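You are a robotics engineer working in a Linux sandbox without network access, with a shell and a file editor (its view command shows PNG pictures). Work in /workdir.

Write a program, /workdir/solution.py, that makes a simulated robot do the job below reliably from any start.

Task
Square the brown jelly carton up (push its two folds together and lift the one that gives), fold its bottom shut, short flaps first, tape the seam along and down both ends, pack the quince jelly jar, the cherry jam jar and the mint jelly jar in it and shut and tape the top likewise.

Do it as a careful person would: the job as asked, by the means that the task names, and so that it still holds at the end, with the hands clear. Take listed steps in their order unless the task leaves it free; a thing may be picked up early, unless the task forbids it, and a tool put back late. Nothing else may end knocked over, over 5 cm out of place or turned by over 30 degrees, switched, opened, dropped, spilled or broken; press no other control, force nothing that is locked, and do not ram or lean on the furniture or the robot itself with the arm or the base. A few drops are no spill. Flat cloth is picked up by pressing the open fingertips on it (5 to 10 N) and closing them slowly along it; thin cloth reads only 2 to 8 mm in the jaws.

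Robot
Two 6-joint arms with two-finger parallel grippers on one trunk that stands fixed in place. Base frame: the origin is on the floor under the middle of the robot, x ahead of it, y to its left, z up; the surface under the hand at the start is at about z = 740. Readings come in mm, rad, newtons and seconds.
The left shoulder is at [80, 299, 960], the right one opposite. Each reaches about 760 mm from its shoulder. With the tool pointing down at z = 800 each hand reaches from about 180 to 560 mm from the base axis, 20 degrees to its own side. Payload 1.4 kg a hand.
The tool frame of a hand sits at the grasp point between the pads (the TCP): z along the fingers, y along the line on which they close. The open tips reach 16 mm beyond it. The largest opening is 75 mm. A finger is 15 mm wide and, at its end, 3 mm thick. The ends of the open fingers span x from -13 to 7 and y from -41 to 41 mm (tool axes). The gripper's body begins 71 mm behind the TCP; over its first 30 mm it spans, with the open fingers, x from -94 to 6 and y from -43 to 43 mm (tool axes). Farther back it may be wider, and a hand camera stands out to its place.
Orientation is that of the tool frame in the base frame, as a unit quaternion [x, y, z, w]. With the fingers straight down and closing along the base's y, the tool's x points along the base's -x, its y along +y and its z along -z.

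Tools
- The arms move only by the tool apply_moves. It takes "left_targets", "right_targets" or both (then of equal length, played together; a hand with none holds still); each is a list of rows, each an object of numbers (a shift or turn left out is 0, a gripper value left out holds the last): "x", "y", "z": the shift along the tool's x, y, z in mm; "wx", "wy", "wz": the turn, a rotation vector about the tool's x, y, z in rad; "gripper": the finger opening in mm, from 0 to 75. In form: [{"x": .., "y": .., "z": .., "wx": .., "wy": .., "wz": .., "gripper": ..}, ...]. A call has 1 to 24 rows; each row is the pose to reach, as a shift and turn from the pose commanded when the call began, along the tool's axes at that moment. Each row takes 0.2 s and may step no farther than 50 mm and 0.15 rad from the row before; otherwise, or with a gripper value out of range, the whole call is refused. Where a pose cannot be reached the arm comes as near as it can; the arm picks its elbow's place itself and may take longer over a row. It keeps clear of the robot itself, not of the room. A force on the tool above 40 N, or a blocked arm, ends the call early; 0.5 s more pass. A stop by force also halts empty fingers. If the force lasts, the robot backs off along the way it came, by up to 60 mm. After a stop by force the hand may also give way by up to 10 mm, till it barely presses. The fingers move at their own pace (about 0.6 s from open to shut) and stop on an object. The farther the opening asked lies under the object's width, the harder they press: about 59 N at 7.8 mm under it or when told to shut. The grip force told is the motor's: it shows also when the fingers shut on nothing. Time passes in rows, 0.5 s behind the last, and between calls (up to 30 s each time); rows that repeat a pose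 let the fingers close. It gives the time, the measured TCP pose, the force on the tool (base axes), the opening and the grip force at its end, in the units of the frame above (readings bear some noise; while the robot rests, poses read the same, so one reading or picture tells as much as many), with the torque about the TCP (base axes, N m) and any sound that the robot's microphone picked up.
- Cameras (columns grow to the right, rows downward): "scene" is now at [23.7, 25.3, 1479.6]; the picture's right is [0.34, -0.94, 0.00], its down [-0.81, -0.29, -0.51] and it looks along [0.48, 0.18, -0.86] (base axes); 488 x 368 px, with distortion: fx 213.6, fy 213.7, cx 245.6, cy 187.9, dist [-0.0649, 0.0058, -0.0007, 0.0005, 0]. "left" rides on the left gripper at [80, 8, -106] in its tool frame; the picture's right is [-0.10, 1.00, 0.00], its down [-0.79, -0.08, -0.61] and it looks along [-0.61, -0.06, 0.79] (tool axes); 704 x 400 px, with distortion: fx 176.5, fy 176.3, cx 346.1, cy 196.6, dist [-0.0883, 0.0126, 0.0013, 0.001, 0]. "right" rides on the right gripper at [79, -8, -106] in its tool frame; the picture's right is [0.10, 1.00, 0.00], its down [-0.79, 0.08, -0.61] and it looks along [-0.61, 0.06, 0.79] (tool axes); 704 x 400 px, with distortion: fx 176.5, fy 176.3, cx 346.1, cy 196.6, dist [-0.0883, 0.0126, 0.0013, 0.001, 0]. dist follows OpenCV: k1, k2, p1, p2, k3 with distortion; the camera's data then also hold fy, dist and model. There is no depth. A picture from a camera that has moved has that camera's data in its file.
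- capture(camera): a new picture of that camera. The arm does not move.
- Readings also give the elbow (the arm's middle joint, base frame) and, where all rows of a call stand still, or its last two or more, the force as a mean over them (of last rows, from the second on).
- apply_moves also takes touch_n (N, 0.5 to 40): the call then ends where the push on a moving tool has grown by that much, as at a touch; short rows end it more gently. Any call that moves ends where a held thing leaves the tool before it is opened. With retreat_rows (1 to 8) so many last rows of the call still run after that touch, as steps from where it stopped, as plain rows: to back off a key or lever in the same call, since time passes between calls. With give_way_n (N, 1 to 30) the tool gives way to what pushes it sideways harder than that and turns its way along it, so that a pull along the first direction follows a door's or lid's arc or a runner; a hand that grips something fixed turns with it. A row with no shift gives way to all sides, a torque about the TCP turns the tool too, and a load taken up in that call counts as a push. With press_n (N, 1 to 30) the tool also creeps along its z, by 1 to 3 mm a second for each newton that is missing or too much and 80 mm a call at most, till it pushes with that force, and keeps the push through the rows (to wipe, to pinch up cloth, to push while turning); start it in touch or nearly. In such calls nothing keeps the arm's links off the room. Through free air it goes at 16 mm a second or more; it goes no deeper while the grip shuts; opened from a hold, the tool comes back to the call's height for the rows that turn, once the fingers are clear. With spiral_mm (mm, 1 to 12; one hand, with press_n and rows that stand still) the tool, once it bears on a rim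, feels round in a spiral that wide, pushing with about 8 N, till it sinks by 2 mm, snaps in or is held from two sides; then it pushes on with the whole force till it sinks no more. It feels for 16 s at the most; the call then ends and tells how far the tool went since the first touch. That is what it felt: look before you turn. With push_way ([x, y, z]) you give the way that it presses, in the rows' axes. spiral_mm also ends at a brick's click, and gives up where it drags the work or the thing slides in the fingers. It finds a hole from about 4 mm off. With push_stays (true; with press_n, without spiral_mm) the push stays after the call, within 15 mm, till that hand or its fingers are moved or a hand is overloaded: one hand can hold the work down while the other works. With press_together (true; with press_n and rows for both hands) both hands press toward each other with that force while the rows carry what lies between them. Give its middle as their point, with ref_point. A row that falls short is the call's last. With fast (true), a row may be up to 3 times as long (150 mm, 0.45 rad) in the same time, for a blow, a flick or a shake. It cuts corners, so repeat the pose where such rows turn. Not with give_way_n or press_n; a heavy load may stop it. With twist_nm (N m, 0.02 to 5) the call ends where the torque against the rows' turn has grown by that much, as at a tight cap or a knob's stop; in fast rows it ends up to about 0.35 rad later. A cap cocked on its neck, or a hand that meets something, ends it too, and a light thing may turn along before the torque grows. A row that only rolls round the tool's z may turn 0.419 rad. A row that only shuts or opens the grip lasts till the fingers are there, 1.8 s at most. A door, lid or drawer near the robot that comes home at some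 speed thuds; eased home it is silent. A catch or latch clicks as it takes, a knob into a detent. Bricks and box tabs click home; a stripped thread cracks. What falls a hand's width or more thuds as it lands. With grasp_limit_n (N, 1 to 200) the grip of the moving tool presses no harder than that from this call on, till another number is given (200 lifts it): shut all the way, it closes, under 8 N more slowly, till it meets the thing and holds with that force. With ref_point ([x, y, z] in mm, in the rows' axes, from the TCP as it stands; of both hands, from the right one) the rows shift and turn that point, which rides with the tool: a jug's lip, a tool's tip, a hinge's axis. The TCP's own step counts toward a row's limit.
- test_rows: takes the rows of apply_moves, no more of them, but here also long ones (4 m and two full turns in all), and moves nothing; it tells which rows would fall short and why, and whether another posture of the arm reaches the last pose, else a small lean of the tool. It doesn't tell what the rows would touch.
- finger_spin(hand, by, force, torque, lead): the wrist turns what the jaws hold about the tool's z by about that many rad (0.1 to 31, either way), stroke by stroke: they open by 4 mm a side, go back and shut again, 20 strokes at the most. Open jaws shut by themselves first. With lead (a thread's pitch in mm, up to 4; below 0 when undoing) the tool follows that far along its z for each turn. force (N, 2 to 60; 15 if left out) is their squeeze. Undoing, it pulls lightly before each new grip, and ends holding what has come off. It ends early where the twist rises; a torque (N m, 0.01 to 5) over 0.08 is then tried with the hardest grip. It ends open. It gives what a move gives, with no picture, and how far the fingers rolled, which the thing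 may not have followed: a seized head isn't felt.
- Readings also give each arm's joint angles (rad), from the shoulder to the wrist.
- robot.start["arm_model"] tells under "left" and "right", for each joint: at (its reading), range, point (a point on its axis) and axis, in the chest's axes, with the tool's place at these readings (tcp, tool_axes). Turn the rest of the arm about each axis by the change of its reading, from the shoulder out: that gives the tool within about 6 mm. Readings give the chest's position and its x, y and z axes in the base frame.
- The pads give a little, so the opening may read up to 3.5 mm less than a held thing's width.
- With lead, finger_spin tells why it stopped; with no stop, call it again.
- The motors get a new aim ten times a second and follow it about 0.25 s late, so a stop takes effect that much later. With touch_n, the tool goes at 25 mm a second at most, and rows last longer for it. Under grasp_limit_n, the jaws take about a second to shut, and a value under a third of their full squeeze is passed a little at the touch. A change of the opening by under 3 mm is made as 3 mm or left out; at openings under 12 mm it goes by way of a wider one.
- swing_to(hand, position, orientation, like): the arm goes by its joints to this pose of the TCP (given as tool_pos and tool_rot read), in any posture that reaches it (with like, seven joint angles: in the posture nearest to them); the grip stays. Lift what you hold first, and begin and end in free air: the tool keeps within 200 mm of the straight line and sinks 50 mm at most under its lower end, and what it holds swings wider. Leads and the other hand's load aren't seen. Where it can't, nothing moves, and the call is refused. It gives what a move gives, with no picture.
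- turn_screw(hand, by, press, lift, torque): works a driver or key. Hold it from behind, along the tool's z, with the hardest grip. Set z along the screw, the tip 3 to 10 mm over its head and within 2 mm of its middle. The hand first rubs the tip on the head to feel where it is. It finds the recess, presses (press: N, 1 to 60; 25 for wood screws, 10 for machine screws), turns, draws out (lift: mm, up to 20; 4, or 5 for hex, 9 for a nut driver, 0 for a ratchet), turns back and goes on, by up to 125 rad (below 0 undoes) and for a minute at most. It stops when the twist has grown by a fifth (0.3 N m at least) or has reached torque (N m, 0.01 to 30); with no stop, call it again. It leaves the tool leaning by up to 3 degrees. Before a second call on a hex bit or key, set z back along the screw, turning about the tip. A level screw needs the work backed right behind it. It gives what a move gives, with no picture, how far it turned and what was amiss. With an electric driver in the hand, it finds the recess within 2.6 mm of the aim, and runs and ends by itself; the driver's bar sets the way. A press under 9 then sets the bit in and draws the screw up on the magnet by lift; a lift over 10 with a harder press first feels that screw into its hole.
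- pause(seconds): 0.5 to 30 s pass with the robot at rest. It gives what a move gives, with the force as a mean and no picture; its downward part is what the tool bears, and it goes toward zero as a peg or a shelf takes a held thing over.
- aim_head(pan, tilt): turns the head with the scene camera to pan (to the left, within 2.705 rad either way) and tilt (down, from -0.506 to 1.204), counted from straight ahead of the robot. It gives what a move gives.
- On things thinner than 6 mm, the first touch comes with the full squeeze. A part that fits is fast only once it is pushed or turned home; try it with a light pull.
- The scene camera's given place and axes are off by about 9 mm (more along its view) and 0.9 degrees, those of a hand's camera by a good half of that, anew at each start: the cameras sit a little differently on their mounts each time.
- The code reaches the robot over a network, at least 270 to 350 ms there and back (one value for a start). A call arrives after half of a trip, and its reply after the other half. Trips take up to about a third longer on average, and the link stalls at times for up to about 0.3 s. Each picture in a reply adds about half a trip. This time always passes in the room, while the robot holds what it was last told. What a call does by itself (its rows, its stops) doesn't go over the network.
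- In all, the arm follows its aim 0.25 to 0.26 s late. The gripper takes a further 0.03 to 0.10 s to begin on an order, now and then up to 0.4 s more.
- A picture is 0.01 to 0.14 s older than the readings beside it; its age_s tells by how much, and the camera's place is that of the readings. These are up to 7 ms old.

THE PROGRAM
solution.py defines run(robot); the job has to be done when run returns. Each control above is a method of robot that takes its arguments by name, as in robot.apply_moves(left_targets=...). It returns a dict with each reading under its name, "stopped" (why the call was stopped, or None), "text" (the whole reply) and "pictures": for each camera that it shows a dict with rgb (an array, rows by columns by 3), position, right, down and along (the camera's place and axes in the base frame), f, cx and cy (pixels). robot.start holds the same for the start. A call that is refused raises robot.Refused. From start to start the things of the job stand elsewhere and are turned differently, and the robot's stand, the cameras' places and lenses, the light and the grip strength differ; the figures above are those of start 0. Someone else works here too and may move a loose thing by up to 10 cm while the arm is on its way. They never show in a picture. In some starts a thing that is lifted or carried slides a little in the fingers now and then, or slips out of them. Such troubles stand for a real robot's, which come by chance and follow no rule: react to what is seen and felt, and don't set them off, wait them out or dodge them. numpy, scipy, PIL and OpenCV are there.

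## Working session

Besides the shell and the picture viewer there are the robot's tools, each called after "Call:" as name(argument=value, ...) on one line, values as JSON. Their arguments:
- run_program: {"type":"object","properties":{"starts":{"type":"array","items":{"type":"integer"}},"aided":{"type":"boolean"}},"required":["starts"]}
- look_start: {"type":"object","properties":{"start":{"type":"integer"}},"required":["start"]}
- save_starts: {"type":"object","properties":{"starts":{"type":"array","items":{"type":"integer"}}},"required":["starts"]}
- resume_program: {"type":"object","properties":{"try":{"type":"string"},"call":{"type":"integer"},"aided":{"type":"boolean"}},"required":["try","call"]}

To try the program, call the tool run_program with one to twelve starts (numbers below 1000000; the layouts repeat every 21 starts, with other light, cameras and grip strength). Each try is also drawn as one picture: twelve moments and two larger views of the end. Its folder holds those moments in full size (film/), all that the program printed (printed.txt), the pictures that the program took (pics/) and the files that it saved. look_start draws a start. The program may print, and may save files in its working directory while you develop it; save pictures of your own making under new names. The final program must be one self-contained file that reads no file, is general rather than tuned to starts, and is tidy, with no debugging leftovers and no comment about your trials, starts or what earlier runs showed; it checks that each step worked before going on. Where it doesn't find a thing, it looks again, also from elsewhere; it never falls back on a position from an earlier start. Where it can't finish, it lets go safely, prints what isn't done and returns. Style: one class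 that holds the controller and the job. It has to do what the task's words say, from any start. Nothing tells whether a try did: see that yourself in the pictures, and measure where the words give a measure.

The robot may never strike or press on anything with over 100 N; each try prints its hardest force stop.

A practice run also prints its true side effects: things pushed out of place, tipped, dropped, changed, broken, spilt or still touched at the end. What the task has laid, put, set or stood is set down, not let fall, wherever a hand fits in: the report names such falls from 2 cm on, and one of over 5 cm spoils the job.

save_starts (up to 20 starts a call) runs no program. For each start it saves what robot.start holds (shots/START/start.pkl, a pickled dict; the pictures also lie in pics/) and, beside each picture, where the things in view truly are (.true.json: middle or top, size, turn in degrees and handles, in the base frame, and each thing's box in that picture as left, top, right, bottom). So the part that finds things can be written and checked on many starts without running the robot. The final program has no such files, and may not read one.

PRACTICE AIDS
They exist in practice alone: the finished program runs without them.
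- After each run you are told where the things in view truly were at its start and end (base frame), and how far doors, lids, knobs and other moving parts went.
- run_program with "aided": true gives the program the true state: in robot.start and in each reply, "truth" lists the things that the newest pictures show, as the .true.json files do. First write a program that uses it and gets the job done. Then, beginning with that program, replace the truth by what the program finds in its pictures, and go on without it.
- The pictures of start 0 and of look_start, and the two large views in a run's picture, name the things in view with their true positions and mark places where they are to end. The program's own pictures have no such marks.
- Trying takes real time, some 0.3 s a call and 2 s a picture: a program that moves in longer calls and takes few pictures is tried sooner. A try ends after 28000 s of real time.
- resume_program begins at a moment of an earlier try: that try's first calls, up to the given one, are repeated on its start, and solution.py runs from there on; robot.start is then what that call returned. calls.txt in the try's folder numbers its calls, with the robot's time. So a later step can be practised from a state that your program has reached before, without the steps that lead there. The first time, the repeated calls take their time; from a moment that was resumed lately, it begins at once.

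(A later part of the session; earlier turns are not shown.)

```bash
cd /workdir; ls; ls src dev t; wc -l src/*.py dev/*.py t/*.py; cat src/a_geometry.py
```

```text
__pycache__
dev
lg.sh
mk.sh
pics
runs
shots
solution.py
src
start0
t
tmp
tools_mont.py
v.py
dev:
an.py
arm.py
base.py
blk.py
cal.json
calib.py
calib2.py
calib3.py
calib4.py
e1.py
e10.py
e11.py
e12.py
e13.py
e14.py
e15.py
e16.py
e17.py
e18.py
e19.py
e2.py
e20.py
e21.py
e22.py
e23.py
e24.py
e25.py
e26.py
e27.py
e28.py
e29.py
e3.py
e30.py
e31.py
e32.py
e33.py
e34.py
e4.py
e5.py
e6.py
e7.py
e8.py
e9.py
fric.py
give.py
gunw.py
kin.py
kp.py
lag.py
rep.py
s1.py
s2.py
s3.py
s4.py
s5.py
s6.py
t2.py
top.py
tr.py
vis.py
vw.py

src:
a_geometry.py
b_vision.py

t:
lib.py
new.py
t1.py
t2.py
t3.py
t4.py
t5.py
t6.py
t7.py
t8.py
t9.py
   272 src/a_geometry.py
   341 src/b_vision.py
    18 dev/an.py
    26 dev/arm.py
   118 dev/base.py
    12 dev/blk.py
    61 dev/calib.py
    33 dev/calib2.py
    24 dev/calib3.py
    26 dev/calib4.py
    16 dev/e1.py
    10 dev/e10.py
    38 dev/e11.py
    18 dev/e12.py
    27 dev/e13.py
    22 dev/e14.py
    19 dev/e15.py
    12 dev/e16.py
    18 dev/e17.py
    10 dev/e18.py
    22 dev/e19.py
    24 dev/e2.py
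    33 dev/e20.py
    26 dev/e21.py
    14 dev/e22.py
    13 dev/e23.py
    14 dev/e24.py
    14 dev/e25.py
    15 dev/e26.py
    15 dev/e27.py
     7 dev/e28.py
    19 dev/e29.py
    24 dev/e3.py
    11 dev/e30.py
    12 dev/e31.py
    16 dev/e32.py
    14 dev/e33.py
     5 dev/e34.py
    26 dev/e4.py
    20 dev/e5.py
    25 dev/e6.py
    30 dev/e7.py
    22 dev/e8.py
    20 dev/e9.py
    21 dev/fric.py
    45 dev/give.py
    15 dev/gunw.py
    65 dev/kin.py
    15 dev/kp.py
     8 dev/lag.py
    10 dev/rep.py
    25 dev/s1.py
    22 dev/s2.py
    14 dev/s3.py
     8 dev/s4.py
    32 dev/s5.py
     8 dev/s6.py
    69 dev/t2.py
     7 dev/top.py
   199 dev/tr.py
    55 dev/vis.py
    24 dev/vw.py
    75 t/lib.py
    92 t/new.py
    21 t/t1.py
    18 t/t2.py
    15 t/t3.py
    15 t/t4.py
     9 t/t5.py
    19 t/t6.py
    24 t/t7.py
    17 t/t8.py
    10 t/t9.py
  2519 total
"""Square up a flat carton, shut and tape its bottom, pack three jars in it, shut and tape its top.

Lengths are in mm, forces in N; joint angles are in rad and all other angles in degrees. The arms are soft, so
forces are made by commanding beyond the contact. Arms and cameras are calibrated on the carton's outline.
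"""
from collections import namedtuple
from itertools import product
from types import SimpleNamespace

import cv2
import numpy as np
from scipy.spatial.transform import Rotation

EX, EY, UP = np.eye(3)
NONE = np.zeros(3)
TABLE = 740.0
HANDS = ('left', 'right')
SIDE = {'left': 1, 'right': -1}
OTHER = {'left': 'right', 'right': 'left'}


# ---------------------------------------------------------------- geometry

def vec(*parts):
    return np.array(parts, float)


def dot(a, b):
    return (a * b).sum(-1)


def norm(v):
    return np.sqrt(dot(v, v))


def unit(v):
    return v / np.maximum(norm(v), 1e-9)[..., None]


def cross(a, b):
    return a[..., [1, 2, 0]] * b[..., [2, 0, 1]] - a[..., [2, 0, 1]] * b[..., [1, 2, 0]]


def sin(deg):
    return np.sin(np.radians(deg))


def cos(deg):
    return np.cos(np.radians(deg))


def wrap(deg, period=360):
    return (deg + period / 2) % period - period / 2


def heading(deg):
    return np.stack([cos(deg), sin(deg), 0 * deg], -1)


def bearing(v):
    return np.degrees(np.arctan2(v[..., 1], v[..., 0]))


def level(p, z):
    """The point at height z above or below p."""
    return vec(p[0], p[1], z)


def lean(toward, deg):
    """A downward direction that leans toward a level one."""
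    return toward * sin(deg) - UP * cos(deg)


def rodrigues(rad):
    return Rotation.from_rotvec(rad).as_matrix()


def turn(axis, deg):
    return rodrigues(axis * np.radians(deg))


def rotvec(R):
    return Rotation.from_matrix(R).as_rotvec()


def frame(z, y):
    """Tool axes with the fingers along z, closing as nearly along y as can be."""
    y = unit(y - z * dot(y, z))
    return np.column_stack([cross(y, z), y, z])


def carried(R, local):
    return (R @ local[..., None])[..., 0]


# ---------------------------------------------------------------- arms

LOWER = vec(-2.583, -1.536, 0.035, -1.536, 0.035, -2.059)
UPPER = vec(3.019, 2.059, 3.054, 1.536, 3.107, 2.059)
UPPER_ARM, FOREARM, CRANK, WRIST = 264.0, np.hypot(245, 60), np.arctan2(60, 245), 74.0
STIFFNESS = vec(80, 80, 80, 10, 10, 10)                     # N m / rad, of the motors
GIVE = np.radians([0.06, 0.05, 0.045, 0.2, 0.3, 0.15])      # rad / N m, unseen by the motors
PLAY = np.radians([0, 0, 0, 0.15, 0.15, 0.15])
LINK_MASS = (1.4, 1.0, 0.45, 0.4, 0.7)
FOOT = {hand: vec(60, 300 * SIDE[hand], 900) for hand in HANDS}
TIP = vec(0, 0, 15)

# A pose of the TCP, the opening, and the force that the hand is to exert at a point given in its own axes.
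Way = namedtuple('Way', 'p R grip force point', defaults=(None, NONE, TIP))


def chain(hand, q):
    """TCP, tool axes, and a point on and the direction of each joint's axis."""
    s = SIDE[hand]
    out = heading(np.degrees(-s * q[..., 0]))
    across = cross(UP, out)

    def along(pitch):
        return np.sin(pitch)[..., None] * out + np.cos(pitch)[..., None] * UP

    shoulder = FOOT[hand] + 60.1 * UP + 20 * out
    elbow = shoulder + UPPER_ARM * along(q[..., 1])
    knuckle = elbow + FOREARM * along(q[..., 1] + q[..., 2] - CRANK)
    link = along(q[..., 1:4].sum(-1))
    wrist = knuckle + WRIST * link
    yaw, roll = s * (q[..., 4:5] - np.pi / 2), -s * q[..., 5:6]
    z = link * np.cos(yaw) + across * np.sin(yaw)
    x0 = cross(across, link)
    x = x0 * np.cos(roll) + cross(z, x0) * np.sin(roll)
    points = np.stack([FOOT[hand] + 0 * out, shoulder, elbow, knuckle, wrist, wrist], -2)
    axes = np.stack([0 * out - s * UP, across, across, across, -s * x0, -s * z], -2)
    return wrist + 166.2 * z + 44.2 * x, np.stack([x, cross(z, x), z], -1), points, axes


def solve(hand, p, R):
    """Joint angles for a TCP pose, and their least margin to a limit (negative when out of reach)."""
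    s, x, z = SIDE[hand], R[..., 0], R[..., 2]
    wrist = p - 166.2 * z - 44.2 * x - FOOT[hand] - 60.1 * UP
    out = heading(bearing(wrist))
    across = cross(UP, out)
    pitch = np.arctan2(dot(z, out), z[..., 2]) % (2 * np.pi)
    a, b = dot(wrist, out) - 20 - WRIST * np.sin(pitch), wrist[..., 2] - WRIST * np.cos(pitch)
    bend = np.arccos(np.clip((a * a + b * b - UPPER_ARM ** 2 - FOREARM ** 2) / (2 * UPPER_ARM * FOREARM), -1, 1))
    lift = np.arctan2(a, b) - np.arctan2(FOREARM * np.sin(bend), UPPER_ARM + FOREARM * np.cos(bend))
    x0 = np.cos(pitch)[..., None] * out - np.sin(pitch)[..., None] * UP
    q = np.stack([-s * np.radians(bearing(wrist)), lift, bend + CRANK, pitch - lift - bend - CRANK,
                  np.pi / 2 + s * np.arcsin(np.clip(dot(z, across), -1, 1)),
                  -s * np.arctan2(dot(x, cross(z, x0)), dot(x, x0))], -1)
    stretch = (UPPER_ARM + FOREARM - np.hypot(a, b)) / 100
    return q, np.minimum(np.minimum(q - LOWER, UPPER - q).min(-1), np.where(stretch < 0, stretch, bend))


def torques(hand, q, loads, own_weight=False):
    """Joint torques of forces on the hand, given as (point in tool axes, force)."""
    p, R, points, axes = chain(hand, q)
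    pulls = [(6, p + carried(R, point), force) for point, force in loads]
    if own_weight:
        middles = [(points[..., k, :] + points[..., k + 1, :]) / 2 for k in range(1, 5)]
        middles.append(points[..., 5, :] + 70 * R[..., 2])
        pulls += [(k + 2, at, -9.81 * mass * UP) for k, (at, mass) in enumerate(zip(middles, LINK_MASS))]
    return sum((np.arange(6) < n) * dot(axes, cross(at[..., None, :] - points, force[..., None, :]))
               for n, at, force in pulls) / 1000


def sag(hand, q, loads):
    torque = torques(hand, q, loads, own_weight=True)
    return GIVE * torque + PLAY * np.tanh(torque / 0.05)


def true_chain(hand, errors, q, loads=()):
    """Like chain, for the real arm: errors holds its joint offsets and its foot's shift and turn."""
    p, R, points, axes = chain(hand, q + errors[:6] + sag(hand, q, loads))
    tilt, foot = rodrigues(errors[9:12]), FOOT[hand]
    shift = foot + errors[6:9]
    return (p - foot) @ tilt.T + shift, tilt @ R, (points - foot) @ tilt.T + shift, axes @ tilt.T


def true_solve(hand, errors, p, R, loads=()):
    """The joint readings at which the real arm has this pose, and their margin."""
    tilt, foot = rodrigues(errors[9:12]), FOOT[hand]
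    q, margin = solve(hand, (p - foot - errors[6:9]) @ tilt + foot, tilt.T @ R)
    read = q - errors[:6] - sag(hand, q, loads)
    return read, np.minimum(np.minimum(read - LOWER, UPPER - read).min(-1), margin + 0.05 * (margin > 0))


def arm_balls(links, opening, held=()):
    """Centres and radii of balls that cover the hand, what it holds and the arm."""
    p, R, points, _ = links
    gap = opening / 2
    local = [(-3, s * gap, 7, 10) for s in (1, -1)] + [(-13, s * gap, -16, 20) for s in (1, -1)]
    local += [(-28, s * gap * 0.6, -44, 34) for s in (1, -1)] + [(-12, s * (gap * 0.8 + 6), -62, 22) for s in (1, -1)]
    local += [(-44, 0, -88, 60), (-44, 0, -130, 45), (40, 0, -104, 16), (80, 0, -106, 24), *held]
    local = np.array(local, float)
    joints = [(4, 4, 0, 50), (3, 3, 0, 55), (2, 3, 0.66, 50), (2, 3, 0.33, 55), (2, 2, 0, 65), (1, 2, 0.66, 50),
              (1, 2, 0.33, 50), (1, 1, 0, 60)]
    limbs = np.stack([(1 - k) * points[..., a, :] + k * points[..., b, :] for a, b, k, _ in joints], -2)
    centres = np.concatenate([p[..., None, :] + carried(R[..., None, :, :], local[:, :3]), limbs], -2)
    return centres, np.r_[local[:, 3], [joint[3] for joint in joints]]


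# ---------------------------------------------------------------- the carton

HALF_LENGTH, HALF_WIDTH = 111.5, 76.5       # to the walls' middles
LONG_HINGE, SHORT_HINGE, FLAP = 50.5, 46.75, 76.0
# Its own axes (along the long walls, toward the upper flaps, across) in each stance, and its middle's height.
STANCES = {'lying': (np.eye(3), None), 'stilted': (turn(EX, 90), TABLE + 126.3),
           'upright': (turn(EX, 90), TABLE + 52.2), 'on end': (turn(EY, 90), TABLE + 113)}
# Its state: x, y, heading, angle between the walls, four lower and four upper flaps (long, short, long, short).
WALL_ANGLE, LOWER_FLAPS, UPPER_FLAPS = 3, slice(4, 8), slice(8, 12)


def carton_middle(stance, state):
    return level(state, STANCES[stance][1] or TABLE + 3 + 75 * sin(state[WALL_ANGLE]))


def carton_panels(stance, state):
    """Four walls, four lower and four upper flaps, each as a corner and two edges of its middle surface."""
    slant = vec(cos(state[WALL_ANGLE]), 0, sin(state[WALL_ANGLE]))
    edges = np.array([220 * EX, 150 * slant, -220 * EX, -150 * slant])
    corners = np.cumsum(edges, 0) - edges - 110 * EX - 75 * slant
    run, hinge = unit(edges), np.tile([LONG_HINGE, SHORT_HINGE], 2)[:, None] * EY
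    inward = cross(run, EY)
    panels = [np.stack([corners - 1.5 * inward - hinge, edges, 2 * hinge], 1)]
    for s, angle in ((-1, state[LOWER_FLAPS, None]), (1, state[UPPER_FLAPS, None])):
        way, outer = s * EY * cos(angle) + inward * sin(angle), s * EY * sin(angle) - inward * cos(angle)
        root = corners + s * hinge + 2 * run + 1.5 * (outer - s * EY * sin(angle))
        panels.append(np.stack([root, edges - 4 * run, FLAP * way], 1))
    panels = np.concatenate(panels) @ (turn(UP, state[2]) @ STANCES[stance][0]).T
    panels[:, 0] += carton_middle(stance, state)
    return panels


def panel_corners(panels):
    return panels[:, None, 0] + vec([0, 0], [1, 0], [1, 1], [0, 1]) @ panels[:, 1:]


def hits(panels, eye, rays):
    """How far along each ray, in its own lengths, each panel lies."""
    corner, a, b = panels.transpose(1, 0, 2)
    normal = cross(a, b)
    with np.errstate(all='ignore'):
        t = dot(corner - eye, normal) / (rays @ normal.T)
        u, v = ((dot(eye - corner, e) + t * (rays @ e.T)) / dot(e, e) for e in (a, b))
    return np.where((t > 0) & (u >= 0) & (u <= 1) & (v >= 0) & (v <= 1), t, np.inf)


def panel_distance(panels, points):
    offset = points[..., None, :] - panels[:, 0]
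    for edge in (panels[:, 1], panels[:, 2]):
        offset = offset - np.clip(dot(offset, edge) / dot(edge, edge), 0, 1)[..., None] * edge
    return norm(offset).min(-1)


# Points round every panel: its number, the place on it, and the outward direction, both in its two edges.
RIM = np.array([(k, *place, *outward) for k in range(12) for side in (0, 1)
                for count, flip in ((15 if k % 2 else 22, 1), (9, -1)) for t in (np.arange(count) + 0.5) / count
                for place, outward in [((t, side)[::flip], (0, 2 * side - 1)[::flip])]])


# ---------------------------------------------------------------- jars and tape gun

JAR_TOP, LID_RADIUS, JAR_WEIGHT = TABLE + 72, 25.5, 2.5
# The gun's own axes: x from the handle to the head, y toward the roll, z along the roll's axle.
GUN_HEIGHT, GUN_WEIGHT = TABLE + 29, 4.7
HANDLE, HUB, ROLLER, GUN_BALANCE = vec(-90, -17.5, 0), vec(35, 9, 24), vec(141.5, -50.5, 0), vec(14, 3, 0)
GUN_BALLS = vec(*[(35 + 26 * cos(a), 9 + 26 * sin(a), 0, 30) for a in range(0, 360, 60)], (100, -25, 0, 30),
                (135, -45, 0, 28), (-25, 8, 0, 28), *[(x, -17.5, 0, 20) for x in (-50, -80, -110, -138)])


def lying_axes(yaw, side=1):
    """Axes of the gun as it lies on either side."""
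    return turn(UP, yaw) * [1, side, side]
```

```bash
cd /workdir; cat src/b_vision.py
```

```text
# ---------------------------------------------------------------- pictures

def make_view(picture):
    """A picture's camera, and its colours as log ratios that are zero on the grey table."""
    rgb = cv2.GaussianBlur(picture['rgb'].astype(np.float32), (0, 0), 0.6) + 2
    red, green, blue = np.log(rgb).transpose(2, 0, 1)
    warm, lime, light = red - blue, green - (red + blue) / 2, rgb.mean(2)
    grey = (light > 60) & (rgb.max(2) < 245) & (np.abs(warm) < 0.4)
    cast = np.percentile(warm[grey], 25) if grey.any() else 0
    table = grey & (warm <= cast + 0.05)
    tint, shade = (np.median(lime[table]), np.median(light[table])) if table.any() else (0, 128)
    axes = np.column_stack([picture['right'], picture['down'], picture['along']])
    return SimpleNamespace(
        eye=np.array(picture['position'], float), axes=Rotation.from_matrix(axes).as_matrix(),
        focal=vec(picture['f'], picture.get('fy', picture['f'])), centre=vec(picture['cx'], picture['cy']),
        dist=np.array(picture['dist'], float), light=np.log(light), table_light=float(np.log(shade)),
        warm=(warm - cast).astype(np.float32), lime=(lime - tint).astype(np.float32),
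        brown=(rgb[..., 0] * np.exp(-cast) - rgb[..., 2]).astype(np.float32))


def distort(view, x):
    k1, k2, p1, p2, k3 = view.dist
    r2, a, b = dot(x, x)[..., None], x[..., :1], x[..., 1:]
    skew = np.concatenate([2 * p1 * a * b + p2 * (r2 + 2 * a * a), p1 * (r2 + 2 * b * b) + 2 * p2 * a * b], -1)
    return x * (1 + r2 * (k1 + r2 * (k2 + r2 * k3))) + skew


def project(view, points):
    local = (points - view.eye) @ view.axes
    depth = np.maximum(local[..., 2], 1e-3 + norm(local[..., :2]) / 3.5)
    return distort(view, local[..., :2] / depth[..., None]) * view.focal + view.centre


def in_picture(view, pixels, border=3):
    return ((pixels > border) & (pixels < np.array(view.light.shape[::-1]) - 1 - border)).all(-1)


def sample(image, pixels):
    grid = np.asarray(pixels, np.float32).reshape(-1, pixels.shape[-2], 2)
    return cv2.remap(image, grid, None, cv2.INTER_LINEAR, borderMode=cv2.BORDER_REPLICATE).reshape(pixels.shape[:-1])


def in_sight(view, points, border=3):
    """Whether the points are in the picture and not behind the robot."""
    centres, radii = view.balls
    rays, offsets = unit(points - view.eye), centres - view.eye
    depth = rays @ offsets.T
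    hidden = (dot(offsets, offsets) - depth ** 2 < radii ** 2) & (depth > 0)
    hidden &= depth - radii < norm(points - view.eye)[..., None]
    return in_picture(view, project(view, points), border) & ~hidden.any(-1)


def plan_view(middle, half, cell, z):
    """A square grid of points at height z."""
    steps = np.arange(-half, half + cell / 2, cell)
    return level(middle, z) + steps[:, None, None] * EX + steps[None, :, None] * EY


def peak(profiles):
    """The place of each row's maximum, between its samples, and its height."""
    rows, k = np.arange(len(profiles)), np.clip(profiles.argmax(1), 1, profiles.shape[1] - 2)
    before, at, after = (profiles[rows, k + d] for d in (-1, 0, 1))
    return k + np.clip((before - after) / np.minimum(2 * (before - 2 * at + after), -1e-6), -1, 1), profiles.max(1)


def rim_points(panels, rim, lift):
    chosen = panels[rim[:, 0].astype(int)]
    normal = unit(cross(chosen[:, 1], chosen[:, 2]))
    return chosen[:, 0] + (rim[:, None, 1:3] @ chosen[:, 1:])[:, 0] + lift[:, None] * normal


def rim_edges(view, panels, rim):
    """Where rim points appear: lift to the face that shows, point, outward direction in space and in the picture."""
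    chosen = panels[rim[:, 0].astype(int)]
    normal = unit(cross(chosen[:, 1], chosen[:, 2]))
    outward = unit((rim[:, None, 3:5] @ chosen[:, 1:])[:, 0])
    tangent = cross(normal, outward)
    beside = unit(cross(rim_points(panels, rim, np.zeros(len(rim))) - view.eye, tangent))
    beside *= np.sign(dot(beside, outward))[:, None]
    lift = 1.5 * np.sign(dot(beside, normal))
    points = rim_points(panels, rim, lift)
    pixels = project(view, points)
    across = unit(project(view, points + tangent) - pixels)[:, ::-1] * [1, -1]
    return lift, points, beside, across * np.sign(dot(project(view, points + beside) - pixels, across))[:, None]


def match_outline(view, panels, reach):
    """The carton's outline points, and how many pixels farther out its brown ends near each (nan: nowhere)."""
    lift, points, beside, across = rim_edges(view, panels, RIM)
    keep = in_sight(view, points, 6)
    for gap in (1.2, 9):
        keep &= np.isinf(hits(panels, view.eye, points + gap * beside - view.eye).min(1))
    rim, lift, points, across = RIM[keep], lift[keep], points[keep], across[keep]
    if not len(rim):
        return rim, lift, points, across, np.zeros(0)
    steps = np.arange(-reach - 3, reach + 3.1, 0.5)
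    line = project(view, points)[:, None] + steps[:, None] * across[:, None]
    warm, light, brown = (sample(image, line) for image in (view.warm, view.light, view.brown))
    ends = (warm[:, :-12] > 0.42) & (warm[:, 12:] < 0.28) & (light[:, 12:] > np.log(45))
    place, height = peak(np.where(ends, brown[:, 4:-8] - brown[:, 8:-4], 0))
    return rim, lift, points, across, np.where(height > 6, steps[6] + place / 2, np.nan)


def brown_mask(view):
    return (view.warm > 0.42) & (view.lime < 0.17) & (view.lime > -0.12) & (view.light > np.log(25))


def silhouette(view, panels):
    mask = np.zeros(view.light.shape, np.uint8)
    for quad in np.round(project(view, panel_corners(panels)) * 8).astype(np.int32):
        cv2.fillConvexPoly(mask, quad, 1, shift=3)
    return mask


def centroid(mask):
    moments = cv2.moments(mask, True)
    return vec(moments['m10'], moments['m01']) / max(moments['m00'], 1)


def carton_blob(view):
    """The largest brown patch over the working area."""
    mask = cv2.morphologyEx(brown_mask(view).astype(np.uint8), cv2.MORPH_CLOSE, np.ones((3, 3), np.uint8))
    count, labels = cv2.connectedComponents(cv2.morphologyEx(mask, cv2.MORPH_OPEN, np.ones((5, 5), np.uint8)))
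    area = plan_view(vec(450, 0), 600, 10, TABLE + 30)[35:86]
    votes = np.bincount(np.round(sample(labels.astype(np.float32), project(view, area))).astype(int).ravel(),
                        minlength=count + 1)
    blob = (labels == 1 + votes[1:].argmax()).astype(np.uint8)
    outlines = cv2.findContours(blob, cv2.RETR_EXTERNAL, cv2.CHAIN_APPROX_SIMPLE)[0]
    return cv2.drawContours(blob, outlines, -1, 1, -1)


def overlay(view, blob, stance, state):
    """The state shifted so that its silhouette is centred on the blob, and how well the two then overlap."""
    state, target = state.copy(), centroid(blob)
    for _ in range(3):
        mask = silhouette(view, carton_panels(stance, state))
        middle = carton_middle(stance, state)
        slope = (project(view, middle + np.eye(3)[:2]) - project(view, middle)).T
        shift = np.linalg.solve(slope, target - centroid(mask))
        if norm(shift) < 3:
            break
        state[:2] += np.clip(shift, -250, 250)
    return np.count_nonzero(mask & blob) / max(np.count_nonzero(mask | blob), 1), state


def slot_depth(view, state):
    """How dark the slots between the flaps are where a flat carton in this state has them on top."""
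    along, across = heading(state[2]), heading(state[2] + 90)
    slots = level(state, TABLE + 11) - 35 * along + np.r_[-118:-58:5, 63:123:5][:, None, None] * across
    light = sample(view.light, project(view, slots + np.arange(-15, 16, 1.5)[:, None] * along))
    return np.median(np.median(light, 1) - light[:, 6:-6].min(1))


def flap_angle(view, stance, state, flap, least, most):
    """The angle of an upper flap at which its free edges best lie on edges that no other panel accounts for."""
    rim = RIM[(RIM[:, 0] == 8 + flap) & (RIM[:, 2] > 0.2)]
    angles, state, scores = np.arange(least, most + 1, 2.0), state.copy(), []
    others = np.delete(carton_panels(stance, state), 8 + flap, 0)
    for state[8 + flap] in angles:
        _, points, beside, across = rim_edges(view, carton_panels(stance, state), rim)
        inner, outer = (hits(others, view.eye, points + gap * beside - view.eye) for gap in (-6, 6))
        behind = [np.where(np.isfinite(depths.min(1)), depths.argmin(1), -1) for depths in (inner, outer)]
        shown = in_sight(view, points) & (inner.min(1) > 0.99)
        line = project(view, points)[:, None] + vec(-1, 1)[:, None] * across[:, None]
        light, warm = sample(view.light, line), sample(view.warm, line)
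        contrast = np.tanh((np.abs(np.diff(light)) + np.abs(np.diff(warm)))[:, 0] / 0.3) - 0.25
        scores.append((contrast * (behind[0] == behind[1]) - (warm[:, 0] < 0.2))[shown].sum())
    return angles[np.argmax(scores)]


def climb(score, start, steps):
    """A local maximum of score and its height, found by steps that are halved again and again."""
    best, top = start, score(start)
    for size in np.repeat([1, 1 / 2, 1 / 4, 1 / 8], [12, 4, 4, 4]):
        trials = best + size * np.r_[np.diag(steps), -np.diag(steps)]
        scores = [score(trial) for trial in trials]
        if max(scores) > top:
            best, top = trials[np.argmax(scores)], max(scores)
    return best, top


def ramp(value, low, high):
    return np.clip((value - low) / (high - low), 0, 1).astype(np.float32)


def look_up(view, image, points):
    """The image at points in space, zero where they are out of sight."""
    return sample(image, project(view, points)) * in_sight(view, points)


def edge_strength(view, inside, outside):
    pixels = project(view, np.stack([inside, outside], -2))
    return np.mean(sum(np.diff(sample(image, pixels)) ** 2 for image in (view.light, view.warm, view.lime)) ** 0.4)


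def find_jars(view, middle, half):
    """Standing jars near a place, by their gold or glaring lids, the clearest first."""
    gold = ramp(view.lime - 0.15 * view.warm, 0.03, 0.07) * ramp(view.warm - 1.3 * view.lime, 0, 0.1)
    lid = np.maximum(gold, ramp(view.light - view.table_light, 0.3, 0.45))
    grid, disc = plan_view(middle, half, 4, JAR_TOP), norm(plan_view(NONE, 24, 4, 0)) < 23
    filled = cv2.filter2D(sample(lid, project(view, grid)), -1, disc / disc.sum())
    places, filled = grid[filled > 0.6], filled[filled > 0.6]
    if not len(places):
        return []
    away = bearing(places - view.eye)[:, None]
    spokes = heading(away + np.arange(-110, 111, 10))
    scores = (filled - sample(lid, project(view, places[:, None] + 37 * spokes)).mean(1)) * in_sight(view, places)
    jars = []
    while scores.max() > 0.45:
        k = scores.argmax()
        gap = 0.6 * norm(places[k] - view.eye) / view.focal[0]
        inside, outside = (LID_RADIUS - gap) * spokes[k], (LID_RADIUS + gap) * spokes[k]
        at = level(climb(lambda xy: edge_strength(view, level(xy, JAR_TOP) + inside, level(xy, JAR_TOP) + outside),
                         places[k, :2], vec(1, 1))[0], JAR_TOP)
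        body = project(view, at - 26 * heading(away[k] + np.arange(-45, 46, 15)) - np.r_[22:66:6][:, None, None] * UP)
        jars.append(SimpleNamespace(at=at, score=scores[k], green=np.percentile(sample(view.lime, body), 70),
                                    orange=np.percentile(sample(view.brown, body), 70)))
        scores[norm(places - places[k]) < 48] = 0
    return jars


def find_gun(view, middle, half):
    """The lying tape gun near a place, by its blue handle and hub and its roll; one find for each side that fits."""
    blue, orange = ramp(-view.warm, 0.1, 0.25), ramp(view.warm, 0.3, 0.45)
    patch = plan_view(NONE, 80, 5, 0).reshape(-1, 3)
    bar, hub, ring = patch[np.abs(patch[:, 1]) <= 35], patch[norm(patch) < 35], patch[np.abs(norm(patch) - 44) < 7]
    weight = np.clip(np.minimum(1.4 - np.abs(bar[:, 1]) / 18, 5 - np.abs(bar[:, 0]) / 14), -0.5, 1)
    weight /= weight.clip(0).sum()

    def score(pose, side):
        R = lying_axes(pose[2], side)
        handle = level(pose, GUN_HEIGHT)
        top = level(handle + R @ (HUB - HANDLE), GUN_HEIGHT + HUB[2])
        return (look_up(view, blue, handle + bar @ R.T) @ weight + 0.6 * look_up(view, blue, top + hub).mean()
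                + 0.4 * look_up(view, orange - blue, top + ring).mean()) / 2

    grid = plan_view(middle, half, 6, GUN_HEIGHT)
    mask = (sample(blue, project(view, grid)) > 0.5) & in_picture(view, project(view, grid))
    _, labels, stats, _ = cv2.connectedComponentsWithStats(mask.astype(np.uint8))
    spots = [grid[labels == k].mean(0)[:2] for k in np.argsort(-stats[:, 4])[:6] if k and stats[k, 4] > 20]
    guesses = [np.r_[spot, yaw] for spot in spots for yaw in range(0, 360, 15)]
    guns = []
    for side in (1, -1) if guesses else ():
        guess = max(guesses, key=lambda pose: score(pose, side))
        pose, height = climb(lambda pose: score(pose, side), guess, vec(6, 6, 3))
        axes = lying_axes(pose[2], side)
        guns.append(SimpleNamespace(at=level(pose, GUN_HEIGHT) - axes @ HANDLE, axes=axes, score=height))
    return [gun for gun in guns if gun.score > 0.5]


def hub_shift(view, at, axes):
    """How far the held gun's hub is from where it should be, along the gun's axes."""
    spokes = heading(np.arange(0, 360, 10)) @ axes.T
    hub = at + axes @ HUB
    spokes = spokes[in_picture(view, project(view, hub + 40 * spokes), 8)]

    def score(shift, gap):
        inner, outer = (sample(view.warm, project(view, hub + axes @ shift + (36 + g) * spokes)) for g in (-gap, gap))
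        return np.mean(np.tanh(outer / 0.3) - np.tanh(inner / 0.3))

    shift = NONE
    for gap in (9, 4, 1.5):
        shift, fit = climb(lambda shift: score(shift, gap), shift, np.full(3, gap / 3))
    return shift if fit > 0.8 else np.full(3, np.inf)


def taped(view, middle, along, across, span):
    """The share of a stretch on the carton's face that differs in colour from the card on both sides of it."""
    points = middle + np.linspace(*span, 12)[:, None, None] * along + vec(-44, -8, 8, 44)[:, None] * across
    points = points[in_sight(view, points).all(1)]
    if len(points) < 6:
        return np.nan
    colours = np.stack([sample(image, project(view, points)) for image in (view.light, view.warm, view.lime)], -1)
    return np.mean(dot(colours[:, 1] - colours[:, 0], colours[:, 2] - colours[:, 3]) > 0.07 ** 2)


def bare_table(view, grid):
    """Which points of a plan view show the grey table."""
    pixels = project(view, grid)
    warm, lime, light = (sample(cv2.GaussianBlur(image, (0, 0), 1), pixels)
                         for image in (view.warm, view.lime, view.light - view.table_light))
    return (np.abs(warm) < 0.1) & (np.abs(lime) < 0.05) & (light > -0.6) & (light < 0.4) & in_sight(view, grid)


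# ---------------------------------------------------------------- calibration

# One estimate holds each arm's errors with its camera's, those of the scene camera, and the carton's state.
PARTS = {'left': np.arange(18), 'right': 18 + np.arange(18), 'scene': 36 + np.arange(6)}
CARTON = 42 + np.arange(12)
ARM_SPREAD = np.repeat([0.035, 5, 0.02, 5, 0.008], [6, 3, 3, 3, 3])
SPREAD = np.r_[ARM_SPREAD, ARM_SPREAD, 5, 5, 9, 0.01, 0.01, 0.01, np.zeros(12)]
JITTER = np.repeat([1.2, 0.005], 3)     # of a hand's camera from one picture to the next


def place_camera(view, estimate, jitter=np.zeros(6)):
    errors = estimate[PARTS[view.name]]
    p, R = view.told if view.name == 'scene' else true_chain(view.name, errors, view.q, view.loads)[:2]
    view.eye = p + R @ (view.mount[0] + errors[-6:-3] + jitter[:3])
    view.axes = R @ rodrigues(errors[-3:] + jitter[3:]) @ view.mount[1]


def refine(view, stance, estimate, covariance):
    """Updates the estimate from the carton's outline. Also gives the share of the outline that then fits."""
    size = len(estimate)
    start = np.r_[estimate, np.zeros(6)]
    prior = np.diag(np.r_[np.zeros(size), (JITTER * (0.15 if view.name == 'scene' else 1)) ** 2])
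    prior[:size, :size] = covariance
    spread = np.sqrt(np.diag(prior))
    active = [k for k in np.r_[PARTS[view.name], CARTON, size:size + 6] if spread[k] > 0]

    def panels_at(x):
        place_camera(view, x, x[size:])
        return carton_panels(stance, x[CARTON])

    def seen_at(x):
        points = rim_points(panels_at(x), rim, lift)
        return dot(project(view, points), across)

    x, reach = start, 28
    for _ in range(7):
        rim, lift, _, across, offset = match_outline(view, panels_at(x), reach)
        found = np.isfinite(offset)
        if found.sum() < 20:
            return estimate, covariance, 0
        slopes, now = np.zeros((len(rim), size + 6)), seen_at(x)
        for k in active:
            slopes[:, k] = (seen_at(x + 0.01 * spread[k] * (np.arange(size + 6) == k)) - now) / (0.01 * spread[k])
        slopes, miss = slopes[found], offset[found]
        wanted, expected = miss + slopes @ (x - start), slopes @ prior @ slopes.T
        reach = min(reach, 2 + 3 * np.sqrt(np.median(np.diag(expected))))
        for scale in (reach / 2, reach / 4, reach / 6):
            noise = 0.4 ** 2 * max(1, found.sum() / 30) * (1 + (miss / max(scale, 0.6)) ** 2) * max(1, scale / 2)
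            gain = np.linalg.solve(expected + np.diag(noise), slopes @ prior).T
            x = start + gain @ wanted
            miss = wanted - slopes @ (x - start)
        reach = max(3, round(reach * 0.6))
    panels_at(x)
    after = (prior - gain @ slopes @ prior)[:size, :size]
    return x[:size], (after + after.T) / 2, np.count_nonzero(np.abs(miss) < 1.2) / len(rim)
```

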